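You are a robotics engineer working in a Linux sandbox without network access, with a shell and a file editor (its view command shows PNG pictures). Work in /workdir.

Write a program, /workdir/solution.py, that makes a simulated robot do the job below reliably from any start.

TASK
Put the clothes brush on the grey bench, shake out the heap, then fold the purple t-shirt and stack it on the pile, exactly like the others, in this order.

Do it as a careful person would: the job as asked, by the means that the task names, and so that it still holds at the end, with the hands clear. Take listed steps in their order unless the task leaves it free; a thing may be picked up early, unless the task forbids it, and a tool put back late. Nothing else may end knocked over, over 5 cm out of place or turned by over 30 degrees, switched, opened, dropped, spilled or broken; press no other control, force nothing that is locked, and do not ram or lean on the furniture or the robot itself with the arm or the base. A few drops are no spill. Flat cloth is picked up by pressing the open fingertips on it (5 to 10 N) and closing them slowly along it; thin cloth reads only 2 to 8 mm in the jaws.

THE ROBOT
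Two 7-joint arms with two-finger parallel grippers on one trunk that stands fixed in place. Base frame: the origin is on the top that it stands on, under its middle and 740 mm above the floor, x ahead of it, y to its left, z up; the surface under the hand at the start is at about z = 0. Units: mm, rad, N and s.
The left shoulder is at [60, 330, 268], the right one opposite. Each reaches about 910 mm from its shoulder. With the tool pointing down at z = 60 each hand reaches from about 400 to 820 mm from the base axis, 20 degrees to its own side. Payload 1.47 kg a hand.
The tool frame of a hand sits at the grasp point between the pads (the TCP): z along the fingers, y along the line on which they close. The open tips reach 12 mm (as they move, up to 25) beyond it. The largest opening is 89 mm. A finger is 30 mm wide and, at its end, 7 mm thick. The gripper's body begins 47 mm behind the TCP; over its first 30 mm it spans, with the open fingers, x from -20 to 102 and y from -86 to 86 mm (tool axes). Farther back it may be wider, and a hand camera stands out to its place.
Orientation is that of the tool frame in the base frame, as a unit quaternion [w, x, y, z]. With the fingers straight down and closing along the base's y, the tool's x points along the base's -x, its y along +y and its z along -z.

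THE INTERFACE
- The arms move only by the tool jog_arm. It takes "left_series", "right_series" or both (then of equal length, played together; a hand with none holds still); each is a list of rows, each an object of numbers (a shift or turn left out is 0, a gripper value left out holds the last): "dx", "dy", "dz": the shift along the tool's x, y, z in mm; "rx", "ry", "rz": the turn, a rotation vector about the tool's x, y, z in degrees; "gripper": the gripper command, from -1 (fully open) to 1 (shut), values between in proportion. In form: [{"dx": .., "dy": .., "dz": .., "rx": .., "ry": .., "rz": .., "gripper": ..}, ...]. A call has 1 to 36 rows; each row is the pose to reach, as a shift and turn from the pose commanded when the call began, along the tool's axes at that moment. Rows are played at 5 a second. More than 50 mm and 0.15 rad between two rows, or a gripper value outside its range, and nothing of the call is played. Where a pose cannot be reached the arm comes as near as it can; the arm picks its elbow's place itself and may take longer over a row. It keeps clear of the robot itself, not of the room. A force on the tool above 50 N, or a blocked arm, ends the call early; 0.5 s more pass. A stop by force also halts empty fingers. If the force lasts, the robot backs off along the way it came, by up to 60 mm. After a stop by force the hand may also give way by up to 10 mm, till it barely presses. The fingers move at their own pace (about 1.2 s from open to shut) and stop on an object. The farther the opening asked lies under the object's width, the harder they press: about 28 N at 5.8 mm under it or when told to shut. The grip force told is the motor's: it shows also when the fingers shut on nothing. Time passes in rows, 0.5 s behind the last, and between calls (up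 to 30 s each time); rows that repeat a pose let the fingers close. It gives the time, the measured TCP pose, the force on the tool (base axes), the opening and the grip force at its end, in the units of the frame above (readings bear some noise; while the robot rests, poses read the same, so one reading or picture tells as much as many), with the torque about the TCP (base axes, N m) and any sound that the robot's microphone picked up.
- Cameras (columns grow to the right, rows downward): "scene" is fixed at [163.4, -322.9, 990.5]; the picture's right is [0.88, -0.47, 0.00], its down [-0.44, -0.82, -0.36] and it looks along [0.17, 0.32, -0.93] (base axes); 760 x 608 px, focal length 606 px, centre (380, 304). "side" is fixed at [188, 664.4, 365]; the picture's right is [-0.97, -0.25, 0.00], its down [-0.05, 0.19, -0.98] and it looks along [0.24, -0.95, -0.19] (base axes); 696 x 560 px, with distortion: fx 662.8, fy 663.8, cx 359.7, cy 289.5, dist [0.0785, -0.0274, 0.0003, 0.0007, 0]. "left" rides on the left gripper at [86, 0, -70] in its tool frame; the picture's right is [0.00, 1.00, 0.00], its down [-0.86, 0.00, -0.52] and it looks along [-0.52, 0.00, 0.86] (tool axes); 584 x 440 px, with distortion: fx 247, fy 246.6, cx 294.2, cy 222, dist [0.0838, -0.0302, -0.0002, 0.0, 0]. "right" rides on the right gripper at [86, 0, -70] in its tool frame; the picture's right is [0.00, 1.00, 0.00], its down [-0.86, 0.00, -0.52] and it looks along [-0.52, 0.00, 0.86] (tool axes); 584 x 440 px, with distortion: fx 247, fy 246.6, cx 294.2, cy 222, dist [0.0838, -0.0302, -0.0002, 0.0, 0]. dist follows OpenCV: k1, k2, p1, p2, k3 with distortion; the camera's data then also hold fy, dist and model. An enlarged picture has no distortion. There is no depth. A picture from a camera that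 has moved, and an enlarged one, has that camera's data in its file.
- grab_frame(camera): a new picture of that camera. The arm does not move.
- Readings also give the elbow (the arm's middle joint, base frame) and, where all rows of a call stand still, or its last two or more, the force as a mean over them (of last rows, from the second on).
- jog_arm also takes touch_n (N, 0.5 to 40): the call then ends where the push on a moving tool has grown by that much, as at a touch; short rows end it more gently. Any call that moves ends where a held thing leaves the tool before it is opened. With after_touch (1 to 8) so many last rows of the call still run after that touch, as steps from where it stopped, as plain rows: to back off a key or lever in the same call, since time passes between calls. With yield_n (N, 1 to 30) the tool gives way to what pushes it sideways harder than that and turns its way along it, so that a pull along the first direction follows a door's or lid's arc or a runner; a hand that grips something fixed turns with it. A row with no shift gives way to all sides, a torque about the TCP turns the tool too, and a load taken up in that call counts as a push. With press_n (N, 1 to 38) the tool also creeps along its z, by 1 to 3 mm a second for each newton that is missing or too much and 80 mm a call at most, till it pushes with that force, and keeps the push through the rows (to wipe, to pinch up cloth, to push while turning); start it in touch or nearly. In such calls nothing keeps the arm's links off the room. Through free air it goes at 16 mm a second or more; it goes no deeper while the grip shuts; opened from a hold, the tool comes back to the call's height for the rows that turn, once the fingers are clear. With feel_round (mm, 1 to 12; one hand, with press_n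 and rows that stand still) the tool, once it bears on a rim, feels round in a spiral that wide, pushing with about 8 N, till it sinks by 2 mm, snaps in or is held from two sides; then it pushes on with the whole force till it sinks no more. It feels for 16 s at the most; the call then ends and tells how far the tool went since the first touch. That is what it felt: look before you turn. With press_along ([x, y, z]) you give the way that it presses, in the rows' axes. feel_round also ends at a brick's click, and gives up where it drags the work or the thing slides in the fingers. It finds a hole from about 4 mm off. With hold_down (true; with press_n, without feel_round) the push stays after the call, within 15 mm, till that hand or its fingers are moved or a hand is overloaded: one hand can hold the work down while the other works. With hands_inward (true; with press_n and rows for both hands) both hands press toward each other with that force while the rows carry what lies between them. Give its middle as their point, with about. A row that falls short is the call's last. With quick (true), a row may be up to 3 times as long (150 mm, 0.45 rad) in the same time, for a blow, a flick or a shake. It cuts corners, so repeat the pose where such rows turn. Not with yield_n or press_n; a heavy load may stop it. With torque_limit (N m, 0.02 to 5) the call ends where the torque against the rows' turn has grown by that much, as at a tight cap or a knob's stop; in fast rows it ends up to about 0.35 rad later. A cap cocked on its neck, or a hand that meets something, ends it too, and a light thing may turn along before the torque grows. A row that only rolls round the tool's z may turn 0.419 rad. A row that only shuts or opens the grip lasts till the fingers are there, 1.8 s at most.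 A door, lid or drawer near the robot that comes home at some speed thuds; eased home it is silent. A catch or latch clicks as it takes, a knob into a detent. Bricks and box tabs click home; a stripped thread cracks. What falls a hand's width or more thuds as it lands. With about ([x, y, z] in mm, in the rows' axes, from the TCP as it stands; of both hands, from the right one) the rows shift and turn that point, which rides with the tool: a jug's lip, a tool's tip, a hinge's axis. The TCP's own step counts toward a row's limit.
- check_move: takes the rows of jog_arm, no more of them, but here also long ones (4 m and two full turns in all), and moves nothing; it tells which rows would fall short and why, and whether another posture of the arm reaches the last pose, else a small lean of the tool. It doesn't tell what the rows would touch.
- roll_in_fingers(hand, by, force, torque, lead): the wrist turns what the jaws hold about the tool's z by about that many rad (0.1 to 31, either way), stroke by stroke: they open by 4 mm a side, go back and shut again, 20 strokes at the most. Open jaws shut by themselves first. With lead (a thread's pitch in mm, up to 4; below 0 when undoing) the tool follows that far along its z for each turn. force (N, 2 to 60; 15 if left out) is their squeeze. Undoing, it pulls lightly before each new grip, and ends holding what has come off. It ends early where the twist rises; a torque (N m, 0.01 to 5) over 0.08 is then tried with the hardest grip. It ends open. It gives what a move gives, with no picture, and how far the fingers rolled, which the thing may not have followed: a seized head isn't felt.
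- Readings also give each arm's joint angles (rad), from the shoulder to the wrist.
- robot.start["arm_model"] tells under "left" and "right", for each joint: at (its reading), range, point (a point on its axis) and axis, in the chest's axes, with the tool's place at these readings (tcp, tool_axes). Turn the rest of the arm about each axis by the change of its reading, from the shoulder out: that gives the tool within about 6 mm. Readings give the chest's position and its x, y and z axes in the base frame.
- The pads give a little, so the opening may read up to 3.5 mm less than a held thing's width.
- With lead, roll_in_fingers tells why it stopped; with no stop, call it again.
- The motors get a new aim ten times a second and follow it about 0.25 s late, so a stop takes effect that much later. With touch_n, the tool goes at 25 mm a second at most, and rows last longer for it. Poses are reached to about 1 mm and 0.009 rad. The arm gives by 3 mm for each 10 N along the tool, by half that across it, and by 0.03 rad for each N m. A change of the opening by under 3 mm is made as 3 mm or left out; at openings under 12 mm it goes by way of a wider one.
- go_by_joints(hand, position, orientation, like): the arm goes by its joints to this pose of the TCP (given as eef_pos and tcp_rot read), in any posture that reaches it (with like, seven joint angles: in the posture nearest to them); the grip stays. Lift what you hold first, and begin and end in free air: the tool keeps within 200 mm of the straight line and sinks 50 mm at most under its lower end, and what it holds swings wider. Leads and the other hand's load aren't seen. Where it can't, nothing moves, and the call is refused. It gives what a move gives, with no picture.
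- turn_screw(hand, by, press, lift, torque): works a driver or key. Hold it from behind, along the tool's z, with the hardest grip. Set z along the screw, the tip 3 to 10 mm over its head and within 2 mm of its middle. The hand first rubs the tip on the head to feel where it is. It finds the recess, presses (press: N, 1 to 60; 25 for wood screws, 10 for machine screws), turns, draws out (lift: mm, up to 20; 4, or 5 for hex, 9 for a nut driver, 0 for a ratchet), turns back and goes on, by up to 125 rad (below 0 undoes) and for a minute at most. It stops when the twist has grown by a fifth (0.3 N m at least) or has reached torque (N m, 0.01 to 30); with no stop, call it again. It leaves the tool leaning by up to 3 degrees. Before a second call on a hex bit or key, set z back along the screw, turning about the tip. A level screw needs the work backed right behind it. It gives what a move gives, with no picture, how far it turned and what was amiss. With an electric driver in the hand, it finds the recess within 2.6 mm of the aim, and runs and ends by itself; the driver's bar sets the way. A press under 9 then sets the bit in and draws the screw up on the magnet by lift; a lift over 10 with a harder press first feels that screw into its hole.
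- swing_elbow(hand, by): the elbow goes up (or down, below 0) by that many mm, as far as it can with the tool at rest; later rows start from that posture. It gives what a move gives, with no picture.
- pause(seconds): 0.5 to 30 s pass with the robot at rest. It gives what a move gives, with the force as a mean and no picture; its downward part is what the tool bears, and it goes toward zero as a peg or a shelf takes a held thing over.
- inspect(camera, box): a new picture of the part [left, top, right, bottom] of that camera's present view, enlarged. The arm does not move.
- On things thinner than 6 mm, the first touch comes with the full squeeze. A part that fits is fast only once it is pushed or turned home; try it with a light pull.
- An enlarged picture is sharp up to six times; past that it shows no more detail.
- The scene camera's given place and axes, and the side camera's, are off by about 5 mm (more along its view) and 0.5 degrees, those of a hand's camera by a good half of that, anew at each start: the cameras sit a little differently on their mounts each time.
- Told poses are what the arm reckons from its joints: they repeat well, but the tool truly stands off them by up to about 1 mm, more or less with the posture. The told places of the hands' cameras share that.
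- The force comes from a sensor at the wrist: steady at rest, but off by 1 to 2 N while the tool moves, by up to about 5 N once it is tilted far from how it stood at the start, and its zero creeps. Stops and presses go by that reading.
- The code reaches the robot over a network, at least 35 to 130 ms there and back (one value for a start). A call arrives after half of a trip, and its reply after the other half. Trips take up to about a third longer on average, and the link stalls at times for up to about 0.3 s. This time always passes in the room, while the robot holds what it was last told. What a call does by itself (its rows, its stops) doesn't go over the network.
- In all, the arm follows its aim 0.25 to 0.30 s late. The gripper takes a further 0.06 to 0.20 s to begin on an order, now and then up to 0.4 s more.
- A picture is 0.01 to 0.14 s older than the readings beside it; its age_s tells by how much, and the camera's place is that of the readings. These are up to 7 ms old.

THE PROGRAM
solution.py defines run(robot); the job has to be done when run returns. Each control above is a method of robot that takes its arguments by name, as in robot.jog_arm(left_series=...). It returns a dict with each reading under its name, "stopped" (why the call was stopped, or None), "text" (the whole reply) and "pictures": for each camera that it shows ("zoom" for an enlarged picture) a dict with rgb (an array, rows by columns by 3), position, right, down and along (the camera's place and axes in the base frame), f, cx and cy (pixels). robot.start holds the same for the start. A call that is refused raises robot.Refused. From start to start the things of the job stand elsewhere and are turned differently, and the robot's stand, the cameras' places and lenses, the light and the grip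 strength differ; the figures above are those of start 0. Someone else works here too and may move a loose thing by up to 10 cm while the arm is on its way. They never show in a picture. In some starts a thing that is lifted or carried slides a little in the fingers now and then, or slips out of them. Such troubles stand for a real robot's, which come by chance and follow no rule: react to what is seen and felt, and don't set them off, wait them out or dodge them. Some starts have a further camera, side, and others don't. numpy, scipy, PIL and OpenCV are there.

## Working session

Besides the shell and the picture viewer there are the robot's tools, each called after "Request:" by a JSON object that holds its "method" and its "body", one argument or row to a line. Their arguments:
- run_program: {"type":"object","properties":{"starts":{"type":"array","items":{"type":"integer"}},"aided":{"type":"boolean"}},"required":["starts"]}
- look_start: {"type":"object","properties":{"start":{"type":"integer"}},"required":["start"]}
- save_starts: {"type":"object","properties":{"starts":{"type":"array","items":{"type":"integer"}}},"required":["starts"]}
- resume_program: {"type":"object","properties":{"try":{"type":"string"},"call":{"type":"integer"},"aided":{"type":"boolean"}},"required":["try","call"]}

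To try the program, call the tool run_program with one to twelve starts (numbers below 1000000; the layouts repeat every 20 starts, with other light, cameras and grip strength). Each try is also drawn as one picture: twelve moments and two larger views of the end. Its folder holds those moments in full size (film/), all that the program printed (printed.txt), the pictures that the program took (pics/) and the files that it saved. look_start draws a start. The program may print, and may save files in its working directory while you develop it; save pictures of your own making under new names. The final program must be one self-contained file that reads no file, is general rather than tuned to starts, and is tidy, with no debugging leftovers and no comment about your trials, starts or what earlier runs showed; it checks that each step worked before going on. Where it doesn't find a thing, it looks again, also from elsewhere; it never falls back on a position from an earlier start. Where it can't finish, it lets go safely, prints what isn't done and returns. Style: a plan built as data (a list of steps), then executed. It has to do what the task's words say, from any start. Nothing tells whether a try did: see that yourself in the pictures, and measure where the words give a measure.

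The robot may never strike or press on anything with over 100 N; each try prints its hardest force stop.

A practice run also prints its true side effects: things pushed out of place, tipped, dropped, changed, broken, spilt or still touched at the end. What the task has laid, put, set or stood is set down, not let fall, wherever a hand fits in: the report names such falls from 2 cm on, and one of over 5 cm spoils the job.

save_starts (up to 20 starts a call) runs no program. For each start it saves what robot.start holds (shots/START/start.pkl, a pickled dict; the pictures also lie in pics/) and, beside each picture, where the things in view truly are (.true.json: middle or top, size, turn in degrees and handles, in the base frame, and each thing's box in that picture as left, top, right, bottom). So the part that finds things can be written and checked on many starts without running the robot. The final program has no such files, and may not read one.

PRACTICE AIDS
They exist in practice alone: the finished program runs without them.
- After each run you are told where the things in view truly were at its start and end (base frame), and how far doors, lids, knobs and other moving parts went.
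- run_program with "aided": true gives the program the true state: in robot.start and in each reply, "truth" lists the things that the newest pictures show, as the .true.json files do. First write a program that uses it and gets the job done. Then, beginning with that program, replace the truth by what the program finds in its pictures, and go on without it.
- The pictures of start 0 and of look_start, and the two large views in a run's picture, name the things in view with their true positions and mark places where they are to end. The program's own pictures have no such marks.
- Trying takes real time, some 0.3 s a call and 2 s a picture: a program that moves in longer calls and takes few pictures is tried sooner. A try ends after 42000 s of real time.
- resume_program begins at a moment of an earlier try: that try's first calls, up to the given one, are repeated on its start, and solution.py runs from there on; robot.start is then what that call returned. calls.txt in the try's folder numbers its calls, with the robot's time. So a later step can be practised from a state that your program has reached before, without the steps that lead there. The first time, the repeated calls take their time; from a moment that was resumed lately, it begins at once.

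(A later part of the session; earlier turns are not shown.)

```bash
cd /workdir; cat dev/p2.py
```

```text
# ---------------------------------------------------------------- seeing
# The hand cameras' pictures are laid onto a level plane: row and column of that map are x and y.

CELL = 2.5
MAP_ORIGIN = np.array([-200.0, -1100.0])
MAP = np.stack(np.meshgrid(np.arange(MAP_ORIGIN[0], 850, CELL), np.arange(MAP_ORIGIN[1], 950, CELL), indexing="ij"), -1)
COLOURS = {                     # log(red / green) and log(blue / green), less those of the bench
    "bench": (0.01, -0.01), "shirt": (0.13, 0.48), "pile": (0.39, 0.22), "tray": (-0.38, 0.29),
    "board": (0.24, -0.39), "brush": (0.36, -0.32), "rag": (0.75, -1.05)}
FINGER_IN_PICTURE = np.array([  # one open finger and half the gripper, in focal lengths from the middle
    [0.55, 0.14], [0.37, 0.14], [0.32, 0.40], [0.48, 0.74], [0.0, 0.74], [0.0, 1.0], [1.3, 1.0], [1.25, 0.84], [0.93, 0.55]])


def disc(diameter):
    size = 2 * round(diameter / CELL / 2) + 1
    return cv2.getStructuringElement(cv2.MORPH_ELLIPSE, (size, size))


def opened(mask, diameter):
    return cv2.morphologyEx(mask.astype(np.uint8), cv2.MORPH_OPEN, disc(diameter)) > 0


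def closed(mask, diameter):
    return cv2.morphologyEx(mask.astype(np.uint8), cv2.MORPH_CLOSE, disc(diameter)) > 0


def grown(mask, by):
    return cv2.dilate(mask.astype(np.uint8), disc(2 * by)) > 0


def area(mask):
    return np.count_nonzero(mask) * CELL ** 2


def to_cells(points):
    """Places as the (column, row) pairs that OpenCV draws with."""
    return np.round((np.asarray(points) - MAP_ORIGIN) / CELL)[..., ::-1].astype(np.int32)


def value_at(layer, points):
    cells = np.clip(to_cells(points), 0, [layer.shape[1] - 1, layer.shape[0] - 1])
    return layer[cells[..., 1], cells[..., 0]]


def filled(outline):
    return cv2.fillPoly(np.zeros(MAP.shape[:2], np.uint8), [to_cells(outline)], 1) > 0


def outlines(mask):
    """The outer outlines of a mask's patches, the largest first."""
    found, _ = cv2.findContours(mask.astype(np.uint8), cv2.RETR_EXTERNAL, cv2.CHAIN_APPROX_NONE)
    return [MAP_ORIGIN + CELL * line[:, 0, ::-1] for line in sorted(found, key=cv2.contourArea, reverse=True)]


def box_round(points, near_angle=None):
    """The rectangle that fits an outline best, along its longer side or the side nearest a given angle."""
    def spread(angle):
        local = turned(points, -angle)
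        low, high = np.percentile(local, [4, 96], axis=0)
        return np.minimum(np.abs(np.minimum(local - low, high - local).min(axis=1)), 12).mean(), angle, low, high
    _, angle, low, high = min((spread(angle) for angle in np.arange(-45, 45, 0.5)), key=lambda fit: fit[0])
    middle, size = turned((low + high) / 2, angle), high - low
    crosswise = size[1] > size[0] if near_angle is None else abs(wrap(angle - near_angle, 0, 180)) > 45
    if crosswise:
        angle, size = angle + 90, size[::-1]
    return Box(middle, tuple(size), wrap(angle, near_angle or 0.0, 180))


def project(picture, points):
    """The pixels of points in a picture, and their place in focal lengths from its middle."""
    offset = (points - picture["position"]).astype(np.float32)
    depth = np.maximum(offset @ np.float32(picture["along"]), 1)
    x, y = offset @ np.float32(picture["right"]) / depth, offset @ np.float32(picture["down"]) / depth
    k1, k2 = picture.get("dist", (0, 0))[:2]
    square = np.minimum(x * x + y * y, 2.6)
    scale = 1 + k1 * square + k2 * square * square
    return (np.float32(picture["cx"] + picture["f"] * scale * x),
            np.float32(picture["cy"] + picture.get("fy", picture["f"]) * scale * y))


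class View:
    """Hand camera pictures seen from above, as if everything lay at one height."""

    def __init__(self, pictures, z):
        points = np.dstack([MAP, np.full(MAP.shape[:2], z)])
        layers, weights = [], []
        for picture in pictures:
            u, v = project(picture, points)
            colour = np.log(cv2.GaussianBlur(picture["rgb"].astype(np.float32), (0, 0), 0.7) + 2)
            layer = cv2.remap(colour, u, v, cv2.INTER_LINEAR)
            free = cv2.remap(self.unmasked(picture), u, v, cv2.INTER_NEAREST) > 0
            free &= ~self.behind(picture.get("links", ()), np.asarray(picture["position"]), z)
            weight = free / length(points - picture["position"])
            layers.append(layer - self.bench_colour(layer[weight > 0.8 * weight.max()]))
            weights.append(weight)
        best = np.argmax(weights, axis=0)
        colour = np.take_along_axis(np.array(layers), best[None, :, :, None], axis=0)[0]
        self.seen = np.max(weights, axis=0) > 0
        self.light = colour[..., 1]
        self.tint = colour[..., [0, 2]] - colour[..., [1]]
        self.kind = np.argmin([self.unlike(np.float32(tint)) for tint in COLOURS.values()], axis=0)

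    def unlike(self, tint):
        """The distance from a colour, which a camera may show somewhat paler or stronger."""
        strength = np.clip(self.tint @ tint / (tint @ tint), 0.8, 1.3)
        return length(self.tint - strength[..., None] * tint)

    @staticmethod
    def unmasked(picture):
        free = np.ones(picture["rgb"].shape[:2], np.uint8)
        for side in (1, -1):
            corners = FINGER_IN_PICTURE * [side, 1] * picture["f"] + [picture["cx"], picture["cy"]]
            cv2.fillPoly(free, [corners.astype(np.int32)], 0)
        return free

    @staticmethod
    def behind(links, eye, z):
        """Where the arms' links, given as points along them, hide the plane."""
        hidden = np.zeros(MAP.shape[:2], np.uint8)
        for point in links:
            if point[2] < eye[2] - 60:
                scale = (eye[2] - z) / (eye[2] - point[2])
                centre = eye[:2] + scale * (point[:2] - eye[:2])
                cv2.circle(hidden, to_cells(centre).tolist(), round(55 * scale / CELL), 1, -1)
        return hidden > 0

    @staticmethod
    def bench_colour(samples):
        """The bench is the commonest grey among the brighter samples."""
        samples = samples[samples[:, 1] > np.percentile(samples[:, 1], 25)][::5]
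        tint = samples[:, [0, 2]] - samples[:, [1]]
        grey = np.array([0.02, -0.08])
        for radius in (0.22, 0.14, 0.08):
            distance = length(tint - grey)
            near = distance <= max(radius, np.percentile(distance, 3))
            grey = np.median(tint[near], axis=0)
        return np.median(samples[near, 1]) + np.float32([grey[0], 0, grey[1]])

    def mask(self, colour, room=None):
        mask = self.seen & (self.kind == list(COLOURS).index(colour))
        if room:
            mask &= (MAP[..., 0] < room.back + 15) & (MAP[..., 1] > room.right) & (MAP[..., 1] < room.left + 40)
            mask &= MAP[..., 0] > room.near - 40
        return mask


def find_room(view):
    """The bench ends in a dark seam at the back wall, and in a change of colour at either side."""
    x, y = MAP[:, 0, 0], MAP[0, :, 1]
    ahead = np.abs(y) < 330
    rows = np.nonzero((x > 560) & (view.seen[:, ahead].mean(axis=1) > 0.7))[0]
    back = x[rows[np.argmin([np.median(view.light[row, ahead & view.seen[row]]) for row in rows])]] - 10
    band = (x > back - 260) & (x < back - 40)
    layers = cv2.GaussianBlur(np.dstack([view.light, view.tint]), (0, 0), 1.5)
    slope = (np.gradient(layers, axis=1) * ~grown(~view.seen, 12)[..., None])[band].mean(axis=0)
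    edge = length(slope) * (np.abs(y - 20) > 250)
    trials = np.arange(-400, 250, CELL)
    score = sum(np.interp(trials + side * BENCH_SIZE[1] / 2, y, edge, 0, 0) for side in (1, -1))
    middle = trials[np.argmax(score)]
    return Room(back - BENCH_SIZE[0], back, middle - BENCH_SIZE[1] / 2, middle + BENCH_SIZE[1] / 2)


def find_box(view, room, colour, size, tolerance):
    """The patch of a colour whose rectangle is most like the given size, or None."""
    mask = opened(closed(view.mask(colour, room), 8), min(28, size[1] / 2))
    boxes = []
    for line in outlines(mask)[:4]:
        if len(line) * CELL > size[0]:
            boxes.append(box_round(line[~value_at(grown(~view.seen, 6), line)] if len(line) > 200 else line))
    best = min(boxes, key=lambda box: np.abs(np.subtract(box.size, size)).max(), default=None)
    return best if best and np.abs(np.subtract(best.size, size)).max() < tolerance else None
```

```bash
cd /workdir; cat dev/p3.py
```

```text
# ---------------------------------------------------------------- the shirt
# Places on the shirt are (down from the back of the neck, out from its middle line).

HALF_PATTERN = np.array([(-5, 0), (-17, 72), (2, 90), (44, 203), (154, 367), (276, 285), (255, 243), (652, 240)], float)
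PATTERN = np.vstack([HALF_PATTERN, HALF_PATTERN[:0:-1] * [1, -1]])
LANDMARKS = {                   # where to pinch, the way into the cloth there, and how far off a hold may be
    "hem": ((623, 211), -135, 85), "shoulder": ((66, 190), -22, 85), "sleeve": ((170, 332), -78, 110)}
FOLD_ENDS = np.array([(46.0, 140.0), (626.0, 140.0)])       # a side fold's ends: shoulder and hem
PRINT = Box(np.array([208.0, 0.0]), (120.0, 220.0), 0.0)
STEP = 8.0                      # between the points of an outline


def along_outline(line, smooth=0.0):
    """Even points along a closed line, and their outward normals."""
    ring = np.vstack([line, line[:1]])
    run = np.concatenate([[0], np.cumsum(length(np.diff(ring, axis=0)))])
    marks = np.arange(0, run[-1], STEP)

    def at(shift):
        return np.column_stack([np.interp(marks + shift, run, axis, period=run[-1]) for axis in ring.T])
    tangent = at(5 + smooth) - at(-5 - smooth)
    winding = np.sign(cv2.contourArea(line.astype(np.float32), True))
    return at(0), turned(tangent / np.maximum(length(tangent), 1e-6)[:, None], -90 * winding)


def depth_map(mask):
    """The distance from a mask's edge: above zero inside it, below zero outside."""
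    inside, outside = (cv2.distanceTransform(part.astype(np.uint8), cv2.DIST_L2, 5) for part in (mask, ~mask))
    return CELL * (inside - outside)


SEAM, SEAM_NORMALS = along_outline(PATTERN)
PATTERN_DEPTH = depth_map(filled(PATTERN))
FABRIC = MAP[::8, ::8][PATTERN_DEPTH[::8, ::8] > 0]
FABRIC_CELL = (8 * CELL) ** 2


@dataclass
class Placement:
    """Where the flat pattern lies; sign is -1 for a part that lies turned over."""
    origin: np.ndarray
    angle: float
    sign: int = 1

    def turn(self, vectors):
        return turned(np.asarray(vectors) * [1, self.sign], self.angle)

    def place(self, points):
        return self.origin + self.turn(points)

    def on_shirt(self, places):
        return turned(np.asarray(places) - self.origin, -self.angle) * [1, self.sign]


@dataclass
class Hold:
    """How the shirt was last laid: the ends of the held line, as it would lie with no slack."""
    ends: np.ndarray
    trail: np.ndarray           # from that line toward the rest of the shirt
    slack: float                # how far short of that line the hands let go

    def depth(self, places):
        return (np.asarray(places) - self.ends[0]) @ self.trail

    def mirrored(self, places):
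        return places - 2 * self.depth(places)[..., None] * self.trail

    def flap(self, main):
        """The placement of what hung on the other side of the line."""
        return Placement(self.mirrored(main.origin), 2 * bearing(self.trail) + 180 - main.angle, -main.sign)


class Shirt:
    """The shirt as a view shows it."""

    def __init__(self, view, room):
        lines = outlines(closed(opened(view.mask("shirt", room), 6), 12))
        if not lines or area(filled(lines[0])) < 6000:
            raise Trouble("the purple t-shirt is not in sight")
        self.view = view
        self.mask = filled(lines[0])
        self.depth = depth_map(self.mask)
        self.points = MAP[::2, ::2][self.mask[::2, ::2]]
        edge, normals = along_outline(lines[0], smooth=4)
        true_edge = ~value_at(grown(~view.seen, 10), edge)
        self.hidden = STEP * np.count_nonzero(~true_edge)
        self.edge, self.normals = edge[true_edge], normals[true_edge]
        self.tree = cKDTree(np.hstack([self.edge, 25 * self.normals]))
        self.print = self.printed()

    def tip(self, toward):
        """The farthest point in a direction, the way into the cloth from there, and the area around it."""
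        reach = self.points @ toward
        tip = self.points[reach > reach.max() - 4].mean(axis=0)
        near = self.points[length(self.points - tip) < 60]
        return tip, bearing(near.mean(axis=0) - tip), len(near) * (2 * CELL) ** 2

    def inside(self, place, depth):
        """The point nearest to a place that lies so deep within the outline."""
        deep = self.points[value_at(self.depth, self.points) >= min(depth, self.depth.max() - 5)]
        return deep[np.argmin(length(deep - place))]

    def printed(self):
        """The places of the dark print, which is on the front."""
        light = cv2.GaussianBlur(self.view.light, (0, 0), 1.0)
        around = cv2.morphologyEx(np.where(self.mask, light, -9).astype(np.float32), cv2.MORPH_CLOSE, disc(70))
        blue = cv2.GaussianBlur(self.view.tint[..., 1], (0, 0), 1.5)
        dark = (around - light > 0.27) & (blue < 0.85 * np.median(blue[self.mask]))
        return MAP[opened(dark & (self.depth > 5) & self.view.seen, 18)]

    def gaps(self, placement):
        """How far each point of the pattern's edge is from a like piece of outline, and from which."""
        return self.tree.query(np.hstack([placement.place(SEAM), 25 * placement.turn(SEAM_NORMALS)]))

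    def settle(self, placement, weights, scales=(30, 22, 16, 12, 10, 10)):
        """Draw the weighted part of the pattern's edge onto the outline."""
        for scale in scales:
            gap, index = self.gaps(placement)
            weight = weights * np.exp(-(gap / scale) ** 2 / 2)
            points, normals = placement.place(SEAM), self.normals[index]
            centre = np.average(points, axis=0, weights=weights + 1e-9)
            slopes = np.column_stack([normals, (turned(points - centre, 90) * normals).sum(axis=1) / 200])
            errors = ((self.edge[index] - points) * normals).sum(axis=1)
            shift = np.linalg.solve((slopes.T * weight) @ slopes + np.eye(3), (slopes.T * weight) @ errors)
            angle = math.degrees(shift[2] / 200)
            placement = Placement(centre + shift[:2] + turned(placement.origin - centre, angle),
                                  placement.angle + angle, placement.sign)
        return placement

    def guesses(self, count=48):
        """Placements for which many pieces of the outline vote."""
        found = []
        for angle in range(0, 360, 4):
            outer, inner = np.nonzero(self.normals @ turned(SEAM_NORMALS, angle).T > 0.96)
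            origins = self.edge[outer] - turned(SEAM, angle)[inner]
            votes, xs, ys = np.histogram2d(*origins.T, bins=[np.arange(-400, 1200, 12), np.arange(-1200, 1400, 12)])
            votes = cv2.GaussianBlur(votes, (0, 0), 1.0)
            rows, columns = np.nonzero(votes == cv2.dilate(votes, np.ones((7, 7))))
            for peak in np.argsort(-votes[rows, columns])[:4]:
                found.append((votes[rows[peak], columns[peak]], Placement(np.array([xs[rows[peak]], ys[columns[peak]]]) + 6.0, angle)))
        chosen = []
        for _, guess in sorted(found, key=lambda item: -item[0]):
            if len(chosen) < count and all(length(guess.place(FOLD_ENDS) - other.place(FOLD_ENDS)).max() > 60 for other in chosen):
                chosen.append(guess)
        return chosen


class Fit:
    """The pattern, folded along the line by which it was held, laid over the shirt's outline."""

    def __init__(self, shirt, hold, guess):
        self.shirt, self.hold = shirt, hold
        self.main = shirt.settle(guess, self.flat(guess))
        self.flap = shirt.settle(hold.flap(self.main), self.flat(hold.flap(self.main)), scales=(25, 18, 12, 10))
        self.main, self.flap = sorted((self.main, self.flap), key=lambda part: -np.sum(hold.depth(part.place(FABRIC)) > 0))
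        self.held = self.main.on_shirt(hold.ends)
        matched = np.zeros(len(shirt.edge))
        missing, covered = 0.0, np.zeros(len(shirt.points[::16]), bool)
        for part in (self.main, self.flap):
            gap, index = shirt.gaps(part)
            np.maximum.at(matched, index, self.flat(part) * np.exp(-(gap / 9) ** 2 / 2))
            fabric = part.place(FABRIC)
            fabric = fabric[(hold.depth(fabric) > hold.slack + 30) & value_at(shirt.view.seen, fabric)]
            missing += np.clip(-value_at(shirt.depth, fabric) / 25, 0, 1).sum() * FABRIC_CELL
            covered |= value_at(PATTERN_DEPTH, part.on_shirt(shirt.points[::16])) > -12
        extra = np.count_nonzero(~covered & (hold.depth(shirt.points[::16]) > 2 * hold.slack + 30)) * FABRIC_CELL
        inset = value_at(PATTERN_DEPTH, self.held)
        astray = np.maximum(np.abs(inset - 20) - 35, 0).sum()
        misprinted = np.all([PRINT.distance(part.on_shirt(shirt.print)) > 25 for part in (self.main, self.flap)], axis=0)
        misprinted &= hold.depth(shirt.print) > 2 * hold.slack + 30
        self.score = STEP * matched.sum() - (missing / 2 + extra) / 80 - 3 * astray - area(misprinted) / 10

    @classmethod
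    def best(cls, shirt, hold):
        return max((cls(shirt, hold, guess) for guess in shirt.guesses()), key=lambda fit: fit.score)

    def flat(self, part):
        """Which points of the pattern's edge lie clear of the held line in this part."""
        return (self.hold.depth(part.place(SEAM)) > self.hold.slack + 15).astype(float)

    def locate(self, point, spread=130):
        """The placement around a point of the shirt, if the outline bears it out there."""
        part = self.main if self.hold.depth(self.main.place(point)) > 0 else self.flap
        away = length(SEAM - point)
        local = self.shirt.settle(part, self.flat(part) * np.exp(-(away / spread) ** 2 / 2))
        borne_out = np.mean(self.shirt.gaps(local)[0][away < 80] < 15) > 0.55
        return local if borne_out and value_at(self.shirt.depth, local.place(point)) > 10 else None

    def spots(self):
        """The landmarks that can be pinched: (name, side) -> place, way into the cloth, and doubt."""
        spots = {}
        for (name, (point, inward, tolerance)), side in itertools.product(LANDMARKS.items(), (1, -1)):
            point = np.multiply(point, [1, side])
            off = length(self.held - point)
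            if off.min() < tolerance:
                end = self.hold.ends[np.argmin(off)] + self.hold.slack * self.hold.trail
                place = self.shirt.inside(end, 16)
                near = self.shirt.points[length(self.shirt.points - place) < 70]
                spots[name, side] = place, bearing(near.mean(axis=0) - place), off.min() / 100
            elif local := self.locate(point):
                other = self.flap if local.sign == self.main.sign else self.main
                overlap = value_at(PATTERN_DEPTH, other.on_shirt(local.place(point))) > -10
                spots[name, side] = local.place(point), bearing(local.turn(direction(inward * side))), 1.0 * overlap
        return spots

    def free_side(self):
        """The side of the shirt away from the held line, if that line runs down the other side."""
        side = -np.sign(self.held[:, 1].mean())
        lengthwise = abs(self.hold.trail @ direction(self.main.angle)) < 0.4
        return side if lengthwise and -side * self.held[:, 1].mean() > 90 else None

    def fold_ends(self):
        """The shoulder and hem ends of the free side's fold line, if the shirt lies spread."""
        if not self.free_side():
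            return None
        points = FOLD_ENDS * [1, self.free_side()]
        parts = [self.locate(point, spread=170) for point in points]
        if not all(parts):
            return None
        ends = np.array([part.place(point) for part, point in zip(parts, points)])
        return ends if -45 < length(ends[1] - ends[0]) - length(points[1] - points[0]) < 30 else None

    def face_up(self):
        return area(PRINT.distance(self.main.on_shirt(self.shirt.print)) < 20) > 450
```

```bash
cd /workdir; sed -n 1,420p dev/p4.py
```

```text
# ---------------------------------------------------------------- the job

BRUSH_SIZE, BRUSH_HEIGHT = (122.0, 42.0), 30.0
TRAY_SIZE, TRAY_HEIGHT = (310.0, 230.0), 50.0
PILE_SEEN, PILE_HEIGHT = (340.0, 276.0), 44.0       # the pile's top, short of the collar's points
PACKET = (366.0, 284.0)                             # the folded shirt
PACKET_HEIGHT = 24.0
PINCH_OPENING = 60.0
PLEAT = 20.0                    # a fold comes to lie so far beyond the fingertips that laid it
HANG_X = 235.0                  # the shirt hangs clear of the arms' feet here


class Job:
    def __init__(self, robot):
        self.robot = robot
        self.arms = Arms(robot)
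        self.room = self.pile = self.lane = None
        self.tray_home = self.tray_grip = None
        self.tray_parked = False
        self.hold = self.fit = self.seen = self.strip = self.packet = None
        self.packet_floor = 0.0

    # ------------------------------------------------------------ looking

    def picture(self, hand):
        """A picture by a hand's camera, with points along the links that may stand in its way."""
        reply = self.robot.grab_frame(camera=hand)
        links = []
        for arm in HANDS:
            position, turn = self.arms.tcp(arm)
            joints = [SHOULDER[arm] * [1, 1, 0], SHOULDER[arm], self.arms.now[arm + "_elbow"], position - turn.apply([0, 0, 247])]
            for start, end in itertools.pairwise(joints + [position] * (arm != hand)):
                links += list(np.linspace(start, end, 8))
        return {**reply["pictures"][hand], "links": links}

    def look(self, places, z=340.0):
        """Pictures from above a place for each hand named."""
        paths = {}
        for hand, place in places.items():
            offset = place - [84, 0] - SHOULDER[hand][:2]
            place = SHOULDER[hand][:2] + np.clip(length(offset) + 34, 200, 700) * direction(bearing(offset))
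            paths[hand] = [{"z": max(self.arms.pose(hand)[2], min(z, 200))},
                           {"place": place, "z": z, "heading": 0, "lean": 22, "opening": WIDE_OPEN}]
        self.arms.move(paths)
        return [self.picture(hand) for hand in places]

    def rest(self, *hands):
        """Move hands up and aside, out of the other one's way."""
        places = {"left": np.array([270.0, 590.0]), "right": np.array([300.0, max(-560.0, self.room.right + 160)])}
        self.arms.move({hand: [{"z": max(self.arms.pose(hand)[2], 250)},
                               {"place": places[hand], "z": 310, "heading": outward(hand, places[hand]), "opening": WIDE_OPEN}]
                        for hand in hands})

    def nearer_hand(self, place):
        return "left" if place[1] > 0 else "right"

    def find(self, what, hand, near, size, heights, tolerance=28):
        """Find a thing by its colour and size, from above a place and else from around it."""
        for shift in ((0, 0), (-70, 70), (70, -70), (0, 150)):
            pictures = self.look({hand: near + shift})
            for top, lies_there in heights:
                box = find_box(View(pictures, top - 2), self.room, what, size, tolerance)
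                if box and lies_there(box.middle):
                    return box, top
        raise Trouble(f"the {what} is not in sight")

    def on_pile(self, place):
        return self.pile.distance(place) < 0

    def see_shirt(self, z=5.0):
        """Look over the whole lane with both hands; once more from elsewhere if a part was hidden."""
        middle, pictures = np.array([self.room.back - 220, sum(self.lane) / 2]), []
        for shift, apart in ((0, 190), (-130, 260)):
            pictures += self.look({hand: middle + [shift, SIDE[hand] * apart] for hand in HANDS})
            shirt = Shirt(View(pictures, z), self.room)
            if shirt.hidden < 150:
                break
        return shirt

    def survey(self):
        for hand in sorted(HANDS, key=lambda hand: -SIDE[hand] * self.arms.pose(hand)[1]):
            self.arms.unwind(hand, [425, 20 + 350 * SIDE[hand], 360, 0, 24])
        view = View([self.picture(hand) for hand in HANDS], 0.0)
        self.room = self.arms.room = find_room(view)
        rough = {}
        for what in ("pile", "tray"):
            patches = outlines(opened(view.mask(what, self.room), 20))
            if not patches:
                raise Trouble(f"the {what} is not in sight")
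            rough[what] = (patches[0].min(axis=0) + patches[0].max(axis=0)) / 2
        self.rest("left")
        top, _ = self.find("pile", "right", rough["pile"], PILE_SEEN, [(PILE_HEIGHT, lambda _: True)])
        self.pile = Box(top.at(8), PACKET, top.angle)
        self.tray_home = Box(rough["tray"], TRAY_SIZE, 0.0)
        self.lane = (self.pile.corners()[:, 1].max() + 10, self.room.left - 5)

    # ------------------------------------------------------------ the brush and the tray

    def grasp(self, hand, place, heading, z, opening, width):
        """Take a rigid thing from above."""
        self.arms.move({hand: [{"place": place, "z": max(z + 130, 220), "heading": heading, "opening": opening},
                               {"z": z + 45, "speed": STEADY}]}, speed=STEADY)
        if not self.arms.move({hand: [{"z": z}]}, speed=5, touch_n=6):
            self.arms.move({hand: [{"opening": 0}, {}, {}]}, speed=SLOW)
            if width[0] < self.arms.gap(hand) < width[1]:
                self.arms.holding.add(hand)
                return
        self.arms.move({hand: [{"opening": opening}, {}, {"z": z + 120}]}, speed=STEADY)
        raise Trouble("the fingers did not close on the thing")

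    def set_down(self, hand, z, opening):
        """Lower what the hand holds till it stands, at about z, and let go."""
        self.arms.move({hand: [{"z": min(z + 18, self.arms.pose(hand)[2])}]}, speed=SLOW)
        self.arms.move({hand: [{"z": max(z - 20, 3)}]}, speed=3, touch_n=2)
        self.arms.move({hand: [{"opening": opening}, {}, {}, {"z": z + 110}]}, speed=SLOW)

    def find_brush(self, near):
        return self.find("brush", "right", near, BRUSH_SIZE,
                         [(PILE_HEIGHT + BRUSH_HEIGHT, self.on_pile), (BRUSH_HEIGHT, lambda _: True)], tolerance=22)

    def free_place(self):
        """A clear place for the brush, right of the pile, and its heading there."""
        view = View(self.look({"right": np.array([self.room.back - 230, max(self.pile.middle[1] - 230, self.room.right + 140)])}), 0.0)
        bare = opened(view.mask("bench", self.room), 6)
        clearance = depth_map(closed(bare, 10) & (MAP[..., 0] < self.room.back) & (self.pile.distance(MAP) > 20))
        options = []
        for x, y, axis in itertools.product(np.arange(250, self.room.back - 90, 15),
                                            np.arange(self.room.right + 60, self.pile.middle[1] - 120, 15), (0, 45, 90, 135)):
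            place = np.array([x, y])
            room = value_at(clearance, place + np.outer([-45, 0, 45], direction(axis))).min()
            options.append((min(room, 75) - self.pile.distance(place) / 10, room, place, heading_along("right", place, axis)))
        for _, room, place, heading in sorted(options, key=lambda option: -option[0]):
            if room > 40 and self.room.strain("right", place, heading) == 0:
                return place, heading
        raise Trouble("the bench has no free place for the brush")

    def put_brush_on_bench(self):
        place, heading = self.free_place()
        brush, top = self.find_brush(self.pile.at(0, 70))
        z = top - BRUSH_HEIGHT + 6
        self.grasp("right", brush.middle, heading_along("right", brush.middle, brush.angle), z, 80, (26, 50))
        self.arms.move({"right": [{"z": PILE_HEIGHT + 24}, {"place": place, "heading": heading}]}, speed=SLOW)
        self.set_down("right", 6, 66)
        brush, top = self.find_brush(place)
        if top > BRUSH_HEIGHT or brush.middle[1] > self.pile.middle[1] or self.pile.distance(brush.corners()).min() < 5:
            raise Trouble("the brush does not lie clear of the pile")

    def rim(self, tray, hand, side):
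        """Where and with which heading a hand takes the middle of one of the tray's long walls."""
        place = tray.at(0, side * (TRAY_SIZE[1] / 2 - 4))
        return place, heading_along(hand, place, tray.angle)

    def move_tray(self, tray, floor, goal, goal_floor, height):
        options = [(sum(self.room.strain(hand, *self.rim(box, hand, side), z=60) for box in (tray, goal))
                    - SIDE[hand] * side, hand, side) for hand in HANDS for side in (1, -1)]
        strain, hand, side = min(options)
        if strain == math.inf:
            raise Trouble("no hand reaches the tray")
        self.rest(*(other for other in HANDS if other != hand))
        place, heading = self.rim(tray, hand, side)
        self.grasp(hand, place, heading, floor + 16, 45, (0.8, 8))
        self.arms.move({hand: [{"z": height, "speed": SLOW},
                               {"place": self.rim(goal, hand, side)[0], "heading": heading + goal.angle - tray.angle}]}, speed=40)
        self.set_down(hand, goal_floor + 16, 45)
        return hand

    def find_tray(self, near):
        hand = self.nearer_hand(near)
        self.rest(*(other for other in HANDS if other != hand))
        return self.find("tray", hand, near, TRAY_SIZE, [(PILE_HEIGHT + TRAY_HEIGHT, self.on_pile), (TRAY_HEIGHT, lambda _: True)])

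    def park_tray(self):
        """The shirt needs the tray's place too, so the tray waits on the pile."""
        if self.tray_parked:
            return
        self.tray_home, _ = self.find_tray(self.tray_home.middle)
        parking = Box(self.pile.at(0, -15), TRAY_SIZE, self.pile.angle)
        self.move_tray(self.tray_home, 0.0, parking, PILE_HEIGHT, 230)
        self.tray_parked = True

    def return_tray(self):
        near = self.pile.middle
        for _ in range(3):
            tray, top = self.find_tray(near)
            if length(tray.middle - self.tray_home.middle) < 20 and abs(tray.angle - self.tray_home.angle) < 10:
                self.tray_parked = False
                return
            self.move_tray(tray, top - TRAY_HEIGHT, self.tray_home, 0.0, 110)
            near = self.tray_home.middle
        raise Trouble("the tray is not back in its place")

    # ------------------------------------------------------------ handling cloth

    def easiest(self, hand, place, axis, freedom=90):
        """The strain and heading of the best pinch at a place, with the jaws closing about across an axis."""
        options = []
        for off in sorted(range(-freedom, freedom + 1, 15), key=abs):
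            heading = heading_along(hand, place, axis + off)
            options.append((self.room.strain(hand, place, heading) + abs(off) / 3, heading))
        return min(options)

    def pinch(self, spots, top=5.0):
        """Press the open fingertips on the cloth and close them along it. spots: hand -> (place, heading)."""
        if any(self.room.strain(hand, *spot) == math.inf for hand, spot in spots.items()):
            raise Trouble("the place to pinch is out of reach")
        approach = {hand: [{"place": place, "z": top + 90, "heading": heading, "opening": PINCH_OPENING},
                           {"z": top + 4, "speed": 35}] for hand, (place, heading) in spots.items()}
        for force in (6, 9):
            self.arms.move(approach)
            self.arms.move({hand: [{}, {"opening": 0}, {}] for hand in approach}, speed=STEADY, press_n=force)
            self.arms.holding |= {hand for hand in approach if self.arms.gap(hand) > 1.2}
            approach = {hand: [{"z": top + 20}, {"opening": PINCH_OPENING}, {"z": top, "speed": SLOW}]
                        for hand in approach if hand not in self.arms.holding}
            if not approach:
                return
        raise Trouble("the fingers caught no cloth")

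    def lay(self, start, end, slope_from, low, width=None):
        """Let what hangs from the bar come down at 45 degrees between two places, and let go of it."""
        run = length(end - start)
        slope = min(run, slope_from - low)
        width = width or self.arms.bar()[5]
        self.arms.carry([{"place": start, "z": slope_from},
                         {"place": start + (end - start) * slope / run, "z": slope_from - slope},
                         {"place": end, "z": low, "width": width, "speed": SLOW}, {},
                         {"opening": 36}, {}, {"z": low + 90}])

    def note_hold(self, middle, width, trail, slack=0.0):
        trail = np.array([trail, 0.0])
        self.hold = Hold(middle - slack * trail + np.outer([1, -1], [0, width / 2]), trail, slack)

    def nearest_x(self, ys, heading, spare=0.0):
        """The least x at which both hands work at ease, at the given y of each."""
        for x in np.arange(205.0, 300.0, 5.0):
            if all(self.room.strain(hand, np.array([x - spare, y]), heading) < math.inf for hand, y in zip(HANDS, ys)):
                return x
        return HANG_X

    # ------------------------------------------------------------ shaking out

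    def pinch_edge(self, angles):
        """Take the shirt by the most pointed bit of its edge, in one of some directions. Returns whether it is a corner."""
        shirt = self.see_shirt(z=10)
        options = []
        for angle in angles:
            tip, inward, bulk = shirt.tip(direction(angle))
            place = tip + 28 * direction(inward)
            strain, heading = self.easiest("left", place, inward)
            options.append((bulk / 100 + strain / 2, angle, place, heading, bulk))
        _, _, place, heading, bulk = min(options)
        self.rest("right")
        self.pinch({"left": (place, heading)}, top=10)
        return bulk < 3600 and area(shirt.mask) > 110000

    def shake_and_trail(self, high, low):
        """Shake the shirt in the left hand, and lower it along the bench, so that its lowest end lies apart."""
        start = np.array([min(270.0, self.room.back - 410), max(self.lane[0] + 110, -150.0)])
        end = np.array([370.0, min(start[1] + high - low, self.room.left - 150)])
        half_way = np.array([start[0], (start[1] + end[1]) / 2])
        up, down = {"z": high}, {"z": high - 110}
        self.arms.move({"left": [{"place": start + [20, 60], "z": 500, "heading": outward("left", start)}, {"place": start, **up},
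                                 down, down, up, up, down, down, up, up, up, {"z": high - 40, "speed": 55},
                                 {"place": half_way, "z": (high + low) / 2 - 30, "speed": 55},
                                 {"place": end, "z": low, "heading": outward("left", end), "speed": 55}]})
        return start, end

    def pinch_tail(self, start, end):
        """Take the end of the trailed shirt with the right hand, if it hung at full length."""
        view = View(self.look({"right": start + 0.3 * (end - start)}, z=280), 6.0)
        if area(opened(view.mask("shirt", self.room), 20)) < 15000:
            return False
        tip, inward, _ = Shirt(view, self.room).tip(direction(bearing(start - end)))
        place = tip + 26 * direction(inward)
        strain, heading = self.easiest("right", place, inward)
        if length(place - end) < 0.6 * length(start - end) or strain == math.inf:
            return False
        self.pinch({"right": (place, heading)}, top=8)
        return True

    def shake_out(self):
        """The lowest point of a hanging shirt is a corner, so end with a corner in each hand."""
        by_corner = self.pinch_edge(range(-180, 180, 15))
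        for _ in range(4):
            start, end = self.shake_and_trail(*((840, 300) if by_corner else (740, 160)))
            if by_corner and self.pinch_tail(start, end):
                return self.stretch_and_lay(540, 470)
            self.arms.move({"left": [{"place": end + [110, 20], "z": 40}, {"opening": 60}, {}, {"z": 200}]}, speed=70)
            self.pinch_edge(bearing(start - end) + np.array([-15, 0, 15]))
            by_corner = True
        raise Trouble("the shirt does not hang loose")

    def pull_taut(self):
        """Draw the hands apart till the cloth between them pulls. Returns their distance."""
        if not self.arms.carry([{"width": 820}], speed=5, touch_n=3):
            raise Trouble("the shirt does not come taut")
        return self.arms.bar()[5]

    def stretch_and_lay(self, width, depth):
        """Pull the shirt taut between the hands, shake it, and lay it down away from the robot."""
        y = sum(self.lane) / 2
        start, end = np.array([HANG_X, y]), np.array([self.room.back - 68, y])
        self.arms.carry([{"z": 150}, {"place": start + [30, 0], "z": 580, "angle": 90, "width": width}, {}, {}], speed=80)
        width = self.pull_taut() - 6
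        up, down = {"z": 580}, {"z": 490}
        self.arms.carry([{"width": width - 10}, down, down, up, up, down, down, up, {"width": width}, {}], speed=FAST)
        slope_from = np.clip(depth - 15, end[0] - start[0], 520)
        self.lay(start, end, slope_from, 14, min(width, self.lane[1] - self.lane[0] - 50))
        self.note_hold(end, width, -1, slope_from - (end[0] - start[0]))

    # ------------------------------------------------------------ spreading

    def see_fit(self):
        self.fit = Fit.best(self.see_shirt(), self.hold)

    def best_pair(self):
        """Of the landmarks in sight, the two that bring the shirt nearest to lying spread."""
        ranks = {("hem", "shoulder", True): 0, ("hem", "sleeve", False): 2, ("hem", "shoulder", False): 2.5,
                 ("hem", "sleeve", True): 3, ("hem", "hem", False): 3.5, ("shoulder", "shoulder", False): 3.5}
        spots, options = self.fit.spots(), []
        pinches = {(key, hand): self.easiest(hand, *spots[key][:2]) for key in spots for hand in HANDS}
        for left, right in itertools.permutations(spots, 2):
            rank = ranks.get((*sorted([left[0], right[0]]), left[1] == right[1]))
            span = spots[left][0] - spots[right][0]
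            if rank is None or length(span) < 230 or span[1] < -40:
                continue
            ends = np.array([np.multiply(LANDMARKS[name][0], [1, side]) for name, side in (left, right)])
            same_as_before = length(ends - self.fit.held).max() < 110
            strain = pinches[left, "left"][0] + pinches[right, "right"][0]
            cost = rank + spots[left][2] + spots[right][2] + 2.5 * same_as_before + strain / 80
            options.append((cost, ends, {hand: (spots[key][0], pinches[key, hand][1]) for key, hand in zip((left, right), HANDS)}))
        cost, ends, pinch = min(options, key=lambda option: option[0], default=(math.inf, None, None))
        if cost == math.inf or self.fit.score < 150:
            raise Trouble("no two corners of the shirt can be made out")
        return ends, pinch

    def spread(self):
        """Take better and better pairs of corners, till the shirt lies flat along the bench."""
        for _ in range(5):
            self.see_fit()
            if self.fit.fold_ends() is not None:
                return
            ends, spots = self.best_pair()
            self.pinch(spots)
            across = direction(bearing(ends[1] - ends[0]) + 90)
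            self.stretch_and_lay(length(ends[1] - ends[0]) - 80, np.abs((PATTERN - ends[0]) @ across).max())
        raise Trouble("the shirt does not come to lie flat")

    # ------------------------------------------------------------ folding
    # Each fold is pinched on its line and lifted, so that the flap hangs; laid down again, the flap trails under.

    def pinch_line(self, ends, top=5.0):
        """Pinch both ends of a line that runs along the bench. Returns the side, in y, of the first end."""
        side = 1 if ends[0][1] > ends[1][1] else -1
        axis = bearing(ends[1] - ends[0])
        self.pinch({hand: (end, self.easiest(hand, end, axis, 45)[1]) for hand, end in zip(HANDS, ends[::side])}, top)
        return side

    def fold_first_side(self):
        """Tuck one side under; a shirt that lies on its face is first turned over by the same hold."""
        turned_over = False
        for _ in range(4):
            ends = self.fit.fold_ends()
            if ends is None:
                raise Trouble("the shirt does not lie spread")
            turned_over = not turned_over and not self.fit.face_up()
            away = self.hold.trail[0] * (-1 if turned_over else 1)
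            collar = self.pinch_line(ends)
            y = self.lane[0] + 360 - 18 * collar
            width = self.arms.bar()[5]
            near, far = self.nearest_x([y + width / 2, y - width / 2], 90), self.room.back - 100
            start, end = ([HANG_X, y], [far, y]) if away > 0 else ([far + 25, y], [near, y])
            start, end = np.array(start), np.array(end)
            self.arms.carry([{"z": 60, "speed": STEADY}, {"place": [300, y], "z": 540, "angle": 90}], speed=80)
            width = self.pull_taut() - 6
            self.arms.carry([{"width": width}, {"place": start, "z": 500}, {}])
            self.lay(start, end, length(end - start) - 10, 14)
            self.note_hold(end + [away * PLEAT, 0], width, -away)
            self.see_fit()
            if not turned_over and self.fit.face_up() and self.second_line() is not None:
                return
        raise Trouble("the first side does not fold")

    def second_line(self):
        """The ends of the second fold, a packet's width from the first, if that is straight and in its place."""
        ends, shirt, trail = self.fit.fold_ends(), self.fit.shirt, self.hold.trail
        if ends is None:
            return None
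        along = (shirt.edge - ends[0]) @ direction(bearing(ends[1] - ends[0]))
        fold = (shirt.normals @ trail < -0.8) & (along > -10) & (along < length(ends[1] - ends[0]) + 10)
        if np.count_nonzero(fold) < 40:
            return None
        line = np.polyfit(shirt.edge[fold, 1], shirt.edge[fold, 0], 1)
        crooked = np.abs(np.polyval(line, shirt.edge[fold, 1]) - shirt.edge[fold, 0]).max()
        off = np.polyval(line, ends[:, 1]) + trail[0] * (PACKET[1] - 4) - ends[:, 0]
        return ends + np.outer(off, [1, 0]) if crooked < 20 and np.abs(off).max() < 32 else None

    def fold_second_side(self):
        """Only peel this side up: lifted all the way, the shirt would let its first fold fall open."""
        ends = self.second_line()
        collar = self.pinch_line(ends)
        bar, rise = self.arms.bar(), np.array([205.0, 125.0])[::collar]
        inward = -self.hold.trail[0] * direction(bar[4] - 90)
        skew = math.degrees(math.asin((rise[0] - rise[1]) / bar[5])) * self.hold.trail[0]
        self.arms.carry([{"z": 25}, {"place": bar[:2] + (rise.mean() - 5) * inward, "z": rise + 25, "angle": bar[4] + skew}, {}, {},
                         {"place": bar[:2] + PLEAT * inward, "z": 20, "angle": bar[4], "speed": 35}, {},
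                         {"opening": 36}, {}, {"z": 110}])
        shirt = self.see_shirt(z=10)
        self.strip = box_round(shirt.edge, near_angle=90 * collar)
        self.check_shape(shirt, self.strip, (660, PACKET[1]), (45, 22), 18)

    def check_shape(self, shirt, box, size, tolerance, stray):
        if (np.abs(np.subtract(box.size, size)) > tolerance).any():
            raise Trouble(f"the folded shirt measures {box.size[0]:.0f} by {box.size[1]:.0f} mm")
        if np.abs(box.local(shirt.edge)[:, 1]).max() > box.size[1] / 2 + stray:
            raise Trouble("a part of the shirt sticks out")
        self.seen = shirt

    def fold_across(self):
```

```bash
cd /workdir; sed -n 421,900p dev/p4.py; cat dev/dbg.py
```

```text
        """Tuck the hem half under, and lay the packet where it leaves the tray's place free."""
        strip = self.strip
        line = strip.local(self.seen.edge)[:, 0].max() - PACKET[0] - 8
        ends = [strip.at(line, side * (strip.size[1] / 2 - 24)) for side in (1, -1)]
        for heading, order in ((0.0, ends), (strip.angle, ends[::-1])):
            pinches = {hand: self.easiest(hand, end, strip.angle + 90) for hand, end in zip(HANDS, order)}
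            spots = {hand: (end, pinches[hand][1]) for hand, end in zip(HANDS, order)}
            if sum(strain for strain, _ in pinches.values()) < 100 and order[0][0] > 240 - 999 * (order[0][1] < 280):
                break
        self.pinch(spots, top=10)
        free = (self.lane[0], self.tray_home.corners()[:, 1].min())
        if order is ends:
            y, angle = sum(free) / 2, 90.0
            end = np.array([self.nearest_x([y + 120, y - 120], 90), y])
        else:
            angle = self.arms.bar()[4]
            end = np.array([strip.middle[0], sum(free) / 2]) - (PACKET[0] / 2 - PLEAT) * direction(heading)
        self.lay_packet(end, heading, angle, 0.0)

    def lay_packet(self, end, heading, angle, floor):
        """Lay the shirt, held by its cross fold, so that the collar comes to lie toward heading."""
        hang = PACKET[0] - PLEAT
        start = end + (hang + 20) * direction(heading)
        start += direction(heading) * min(0, self.room.back - 60 - start[0] - 120 * abs(direction(heading)[1]))
        self.arms.carry([{"z": self.packet_floor + 60}, {"z": max(floor, self.packet_floor) + hang + 35},
                         {"place": start, "z": floor + hang + 35, "angle": angle}, {}, {}])
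        self.lay(start, end, floor + hang, floor + PACKET_HEIGHT + 4)
        self.packet, self.packet_floor = Box(end + (PACKET[0] / 2 - PLEAT) * direction(heading), PACKET, heading), floor
        self.see_packet()

    def see_packet(self):
        hand = self.nearer_hand(self.packet.middle)
        self.rest(*(other for other in HANDS if other != hand))
        pictures = self.look({hand: self.packet.middle}, z=self.packet_floor + 350)
        shirt = Shirt(View(pictures, self.packet_floor + PACKET_HEIGHT * 0.6), self.room)
        box = box_round(shirt.edge, near_angle=self.packet.angle)
        reach = box.local(shirt.edge)[:, 0].max() + box.size[0] / 2
        self.packet = Box(box.at((reach - box.size[0]) / 2), (reach, box.size[1]), box.angle)
        self.check_shape(shirt, self.packet, PACKET, (24, 22), 15)

    def stack(self):
        """Carry the packet by its fold and lay it on the pile; again, allowing for the error, if it lies off."""
        aim = self.pile.at(PLEAT - PACKET[0] / 2)
        for _ in range(3):
            packet = self.packet
            corners = [packet.at(26 - packet.size[0] / 2, SIDE[hand] * (packet.size[1] / 2 - 28)) for hand in HANDS]
            self.pinch({hand: (corner, self.easiest(hand, corner, packet.angle + 90)[1]) for hand, corner in zip(HANDS, corners)},
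                       top=self.packet_floor + PACKET_HEIGHT)
            self.lay_packet(aim, self.pile.angle, self.pile.angle + 90, PILE_HEIGHT)
            if np.abs(self.pile.local(self.packet.corners()) - self.pile.local(self.pile.corners())).max() < 20:
                return
            aim = aim + self.pile.middle - self.packet.middle
        raise Trouble("the shirt does not lie square on the pile")

    # ------------------------------------------------------------ ending

    def let_go(self):
        """Put down whatever is held, and open the hands above it."""
        for hand in HANDS:
            if self.arms.opening[hand] < 10:
                self.arms.holding.clear()
                self.arms.move({hand: [{"z": min(self.arms.pose(hand)[2], 130)}]}, speed=STEADY)
                self.arms.move({hand: [{"z": 20}]}, speed=5, touch_n=4)
                self.arms.move({hand: [{"opening": 60}, {}, {"z": 220}]}, speed=STEADY)

    def clear_hands(self):
        self.rest(*HANDS)


@dataclass
class Step:
    name: str
    action: callable
    tries: int = 3
    back_to: str = None         # where to go on after a failure; by default this step is repeated


PLAN = [
    Step("look over the bench", Job.survey),
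    Step("put the brush on the bench", Job.put_brush_on_bench, tries=5),
    Step("make room", Job.park_tray, tries=4),
    Step("shake out the heap", Job.shake_out, tries=4),
    Step("spread the shirt", Job.spread, back_to="shake out the heap"),
    Step("fold the first side", Job.fold_first_side, back_to="spread the shirt"),
    Step("fold the second side", Job.fold_second_side, back_to="shake out the heap"),
    Step("fold the hem under", Job.fold_across, back_to="shake out the heap"),
    Step("put the tray back", Job.return_tray),
    Step("stack the shirt on the pile", Job.stack, tries=1),
    Step("clear the hands", Job.clear_hands),
]


def run(robot):
    job = Job(robot)
    names = [step.name for step in PLAN]
    failures = dict.fromkeys(names, 0)
    index = 0
    while index < len(PLAN):
        step = PLAN[index]
        try:
            step.action(job)
            print(f"done: {step.name}")
            index += 1
        except (Trouble, robot.Refused) as trouble:
            print(f"could not {step.name}: {trouble}")
            failures[step.name] += 1
            if job.room:
                job.let_go()
            if failures[step.name] >= step.tries:
                print("not done: " + ", ".join(names[index:]))
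                return
            index = names.index(step.back_to or step.name)


import time as _time, functools as _ft, traceback as _tb, builtins as _bi
DBG = dict(mock=None, limit=None, job=None, n=0, hours=2.6)
_run = run
class _Limit(BaseException): pass
def _fmt(v):
    if isinstance(v, np.ndarray): return str(v.round(1).tolist())
    if isinstance(v, (float, np.floating)): return f'{v:.1f}'
    if isinstance(v, dict): return '{' + ', '.join(f'{k}: {_fmt(x)}' for k, x in v.items()) + '}'
    if isinstance(v, (list, tuple)): return '(' + ', '.join(map(_fmt, v)) + ')'
    if isinstance(v, Box): return f'Box{_fmt((v.middle, v.size, v.angle))}'
    if isinstance(v, (str, int, bool, type(None), np.integer, np.bool_)): return str(v)
    return type(v).__name__
def log(*a): _bi.print(f"{DBG['job'].arms.now['clock']:6.1f}", *map(_fmt, a), file=DBG['log'], flush=True)
def _after(cls, name, fn):
    old = getattr(cls, name)
    @_ft.wraps(old)
    def new(self, *a, **k):
        r = old(self, *a, **k)
        try: fn(self, r, *a, **k)
        except Exception: log('dbg error', _tb.format_exc())
        return r
    setattr(cls, name, new)
def _image(shirt):
    v = shirt.view
    im = np.clip(np.exp(np.dstack([v.light + v.tint[..., 1], v.light, v.light + v.tint[..., 0]])) * 190 * v.seen[..., None], 0, 255).astype('u1')
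    for c in to_cells(shirt.edge): im[c[1], c[0]] = (0, 255, 255)
    return im
def _save(im, tag):
    r = DBG['job'].room; a, b = to_cells([r.near + 60, r.left - 1120]), to_cells([r.back + 20, r.left + 40]); a = np.maximum(a, 0)
    im = np.ascontiguousarray(im[a[1]:b[1], a[0]:b[0]][::-1, ::-1]); DBG['n'] += 1
    cv2.putText(im, f"{DBG['n']} {DBG['job'].arms.now['clock']:.0f}s {tag}", (3, 14), 0, .45, (0, 255, 0)); cv2.imwrite(f"d{DBG['n']:02d}.png", im)
def _shirt(self, r, *a, **k):
    DBG['shirt'] = self; _save(_image(self), f'area {area(self.mask) / 1000:.0f} hid {self.hidden:.0f}')
def _fit(self, r, *a, **k):
    f = self.fit; im = _image(f.shirt)
    for part, c in ((f.main, (0, 255, 0)), (f.flap, (255, 200, 0))):
        for p in to_cells(part.place(SEAM)[f.flat(part) > 0]): im[p[1], p[0]] = c
    cv2.polylines(im, [to_cells(f.hold.ends)], False, (0, 0, 255))
    for p in to_cells(f.shirt.printed()): im[p[1], p[0]] = (255, 255, 255)
    spots = f.spots()
    for s in spots.values(): cv2.circle(im, to_cells(s[0]).tolist(), 4, (0, 128, 255))
    DBG['n'] -= 1; _save(im, f'fit {f.score:.0f} up {f.face_up()} hid {f.shirt.hidden:.0f}')
    log('FIT', DBG['n'], f.score, 'held', f.held, 'up', f.face_up(), 'ends', f.fold_ends(), list(spots))
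    if m := DBG['mock']:
        log('   true held', DBG.get('held'))
def _send(self, r, rows, options):
    n = self.now; DBG['calls'] = DBG.get('calls', 0) + 1
    log('  jog', len(rows), options, n['stopped'] or '', *[f"| {h[0]} {self.pose(h)[:5].round().astype(int).tolist()} gap {self.gap(h)} g{n[h + '_grip_force']} F{n[h + '_force']}" for h in rows[0]])
    if (m := DBG['mock']) and all(m.att.values()): DBG['held'] = np.array([m.c.U[m.att[h][0]].mean(0)[::-1] for h in HANDS])
    if DBG['limit'](): raise _Limit
_after(Shirt, '__init__', _shirt); _after(Job, 'see_fit', _fit); _after(Arms, 'send', _send)
def _trace(name):
    old = getattr(Job, name)
    @_ft.wraps(old)
    def new(self, *a, **k):
        log('>', name, a, k or '')
        r = old(self, *a, **k)
        if r is not None: log('<', name, r)
        return r
    setattr(Job, name, new)
for _n in 'find grasp free_place pinch lay shake_and_trail see_tail stretch_and_lay best_pair second_line check_shape lay_packet note_hold'.split():
    if hasattr(Job, _n): _trace(_n)
def _step(step):
    old = step.action
    def new(job):
        DBG['job'] = job; log('=====', step.name, f"real {(_time.time() - DBG['t0']) / 60:.0f} min")
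        if DBG['mock']: DBG['mock'].tag = step.name
        if step.name == DBG.get('until'): raise _Limit
        try: return old(job)
        except Exception as e: log('!!!!!', step.name, repr(e)); raise
    step.action = new
for _s in PLAN: _step(_s)
def run(robot):
    DBG.update(log=open('log.txt', 'w'), n=0, t0=_time.time())
    if not DBG['mock']: DBG['limit'] = lambda: _time.time() - DBG['t0'] > DBG['hours'] * 3600 or DBG['job'].arms.now['clock'] > DBG.get('clock', 1e9)
    try: _run(robot)
    except _Limit: print('limit')
```

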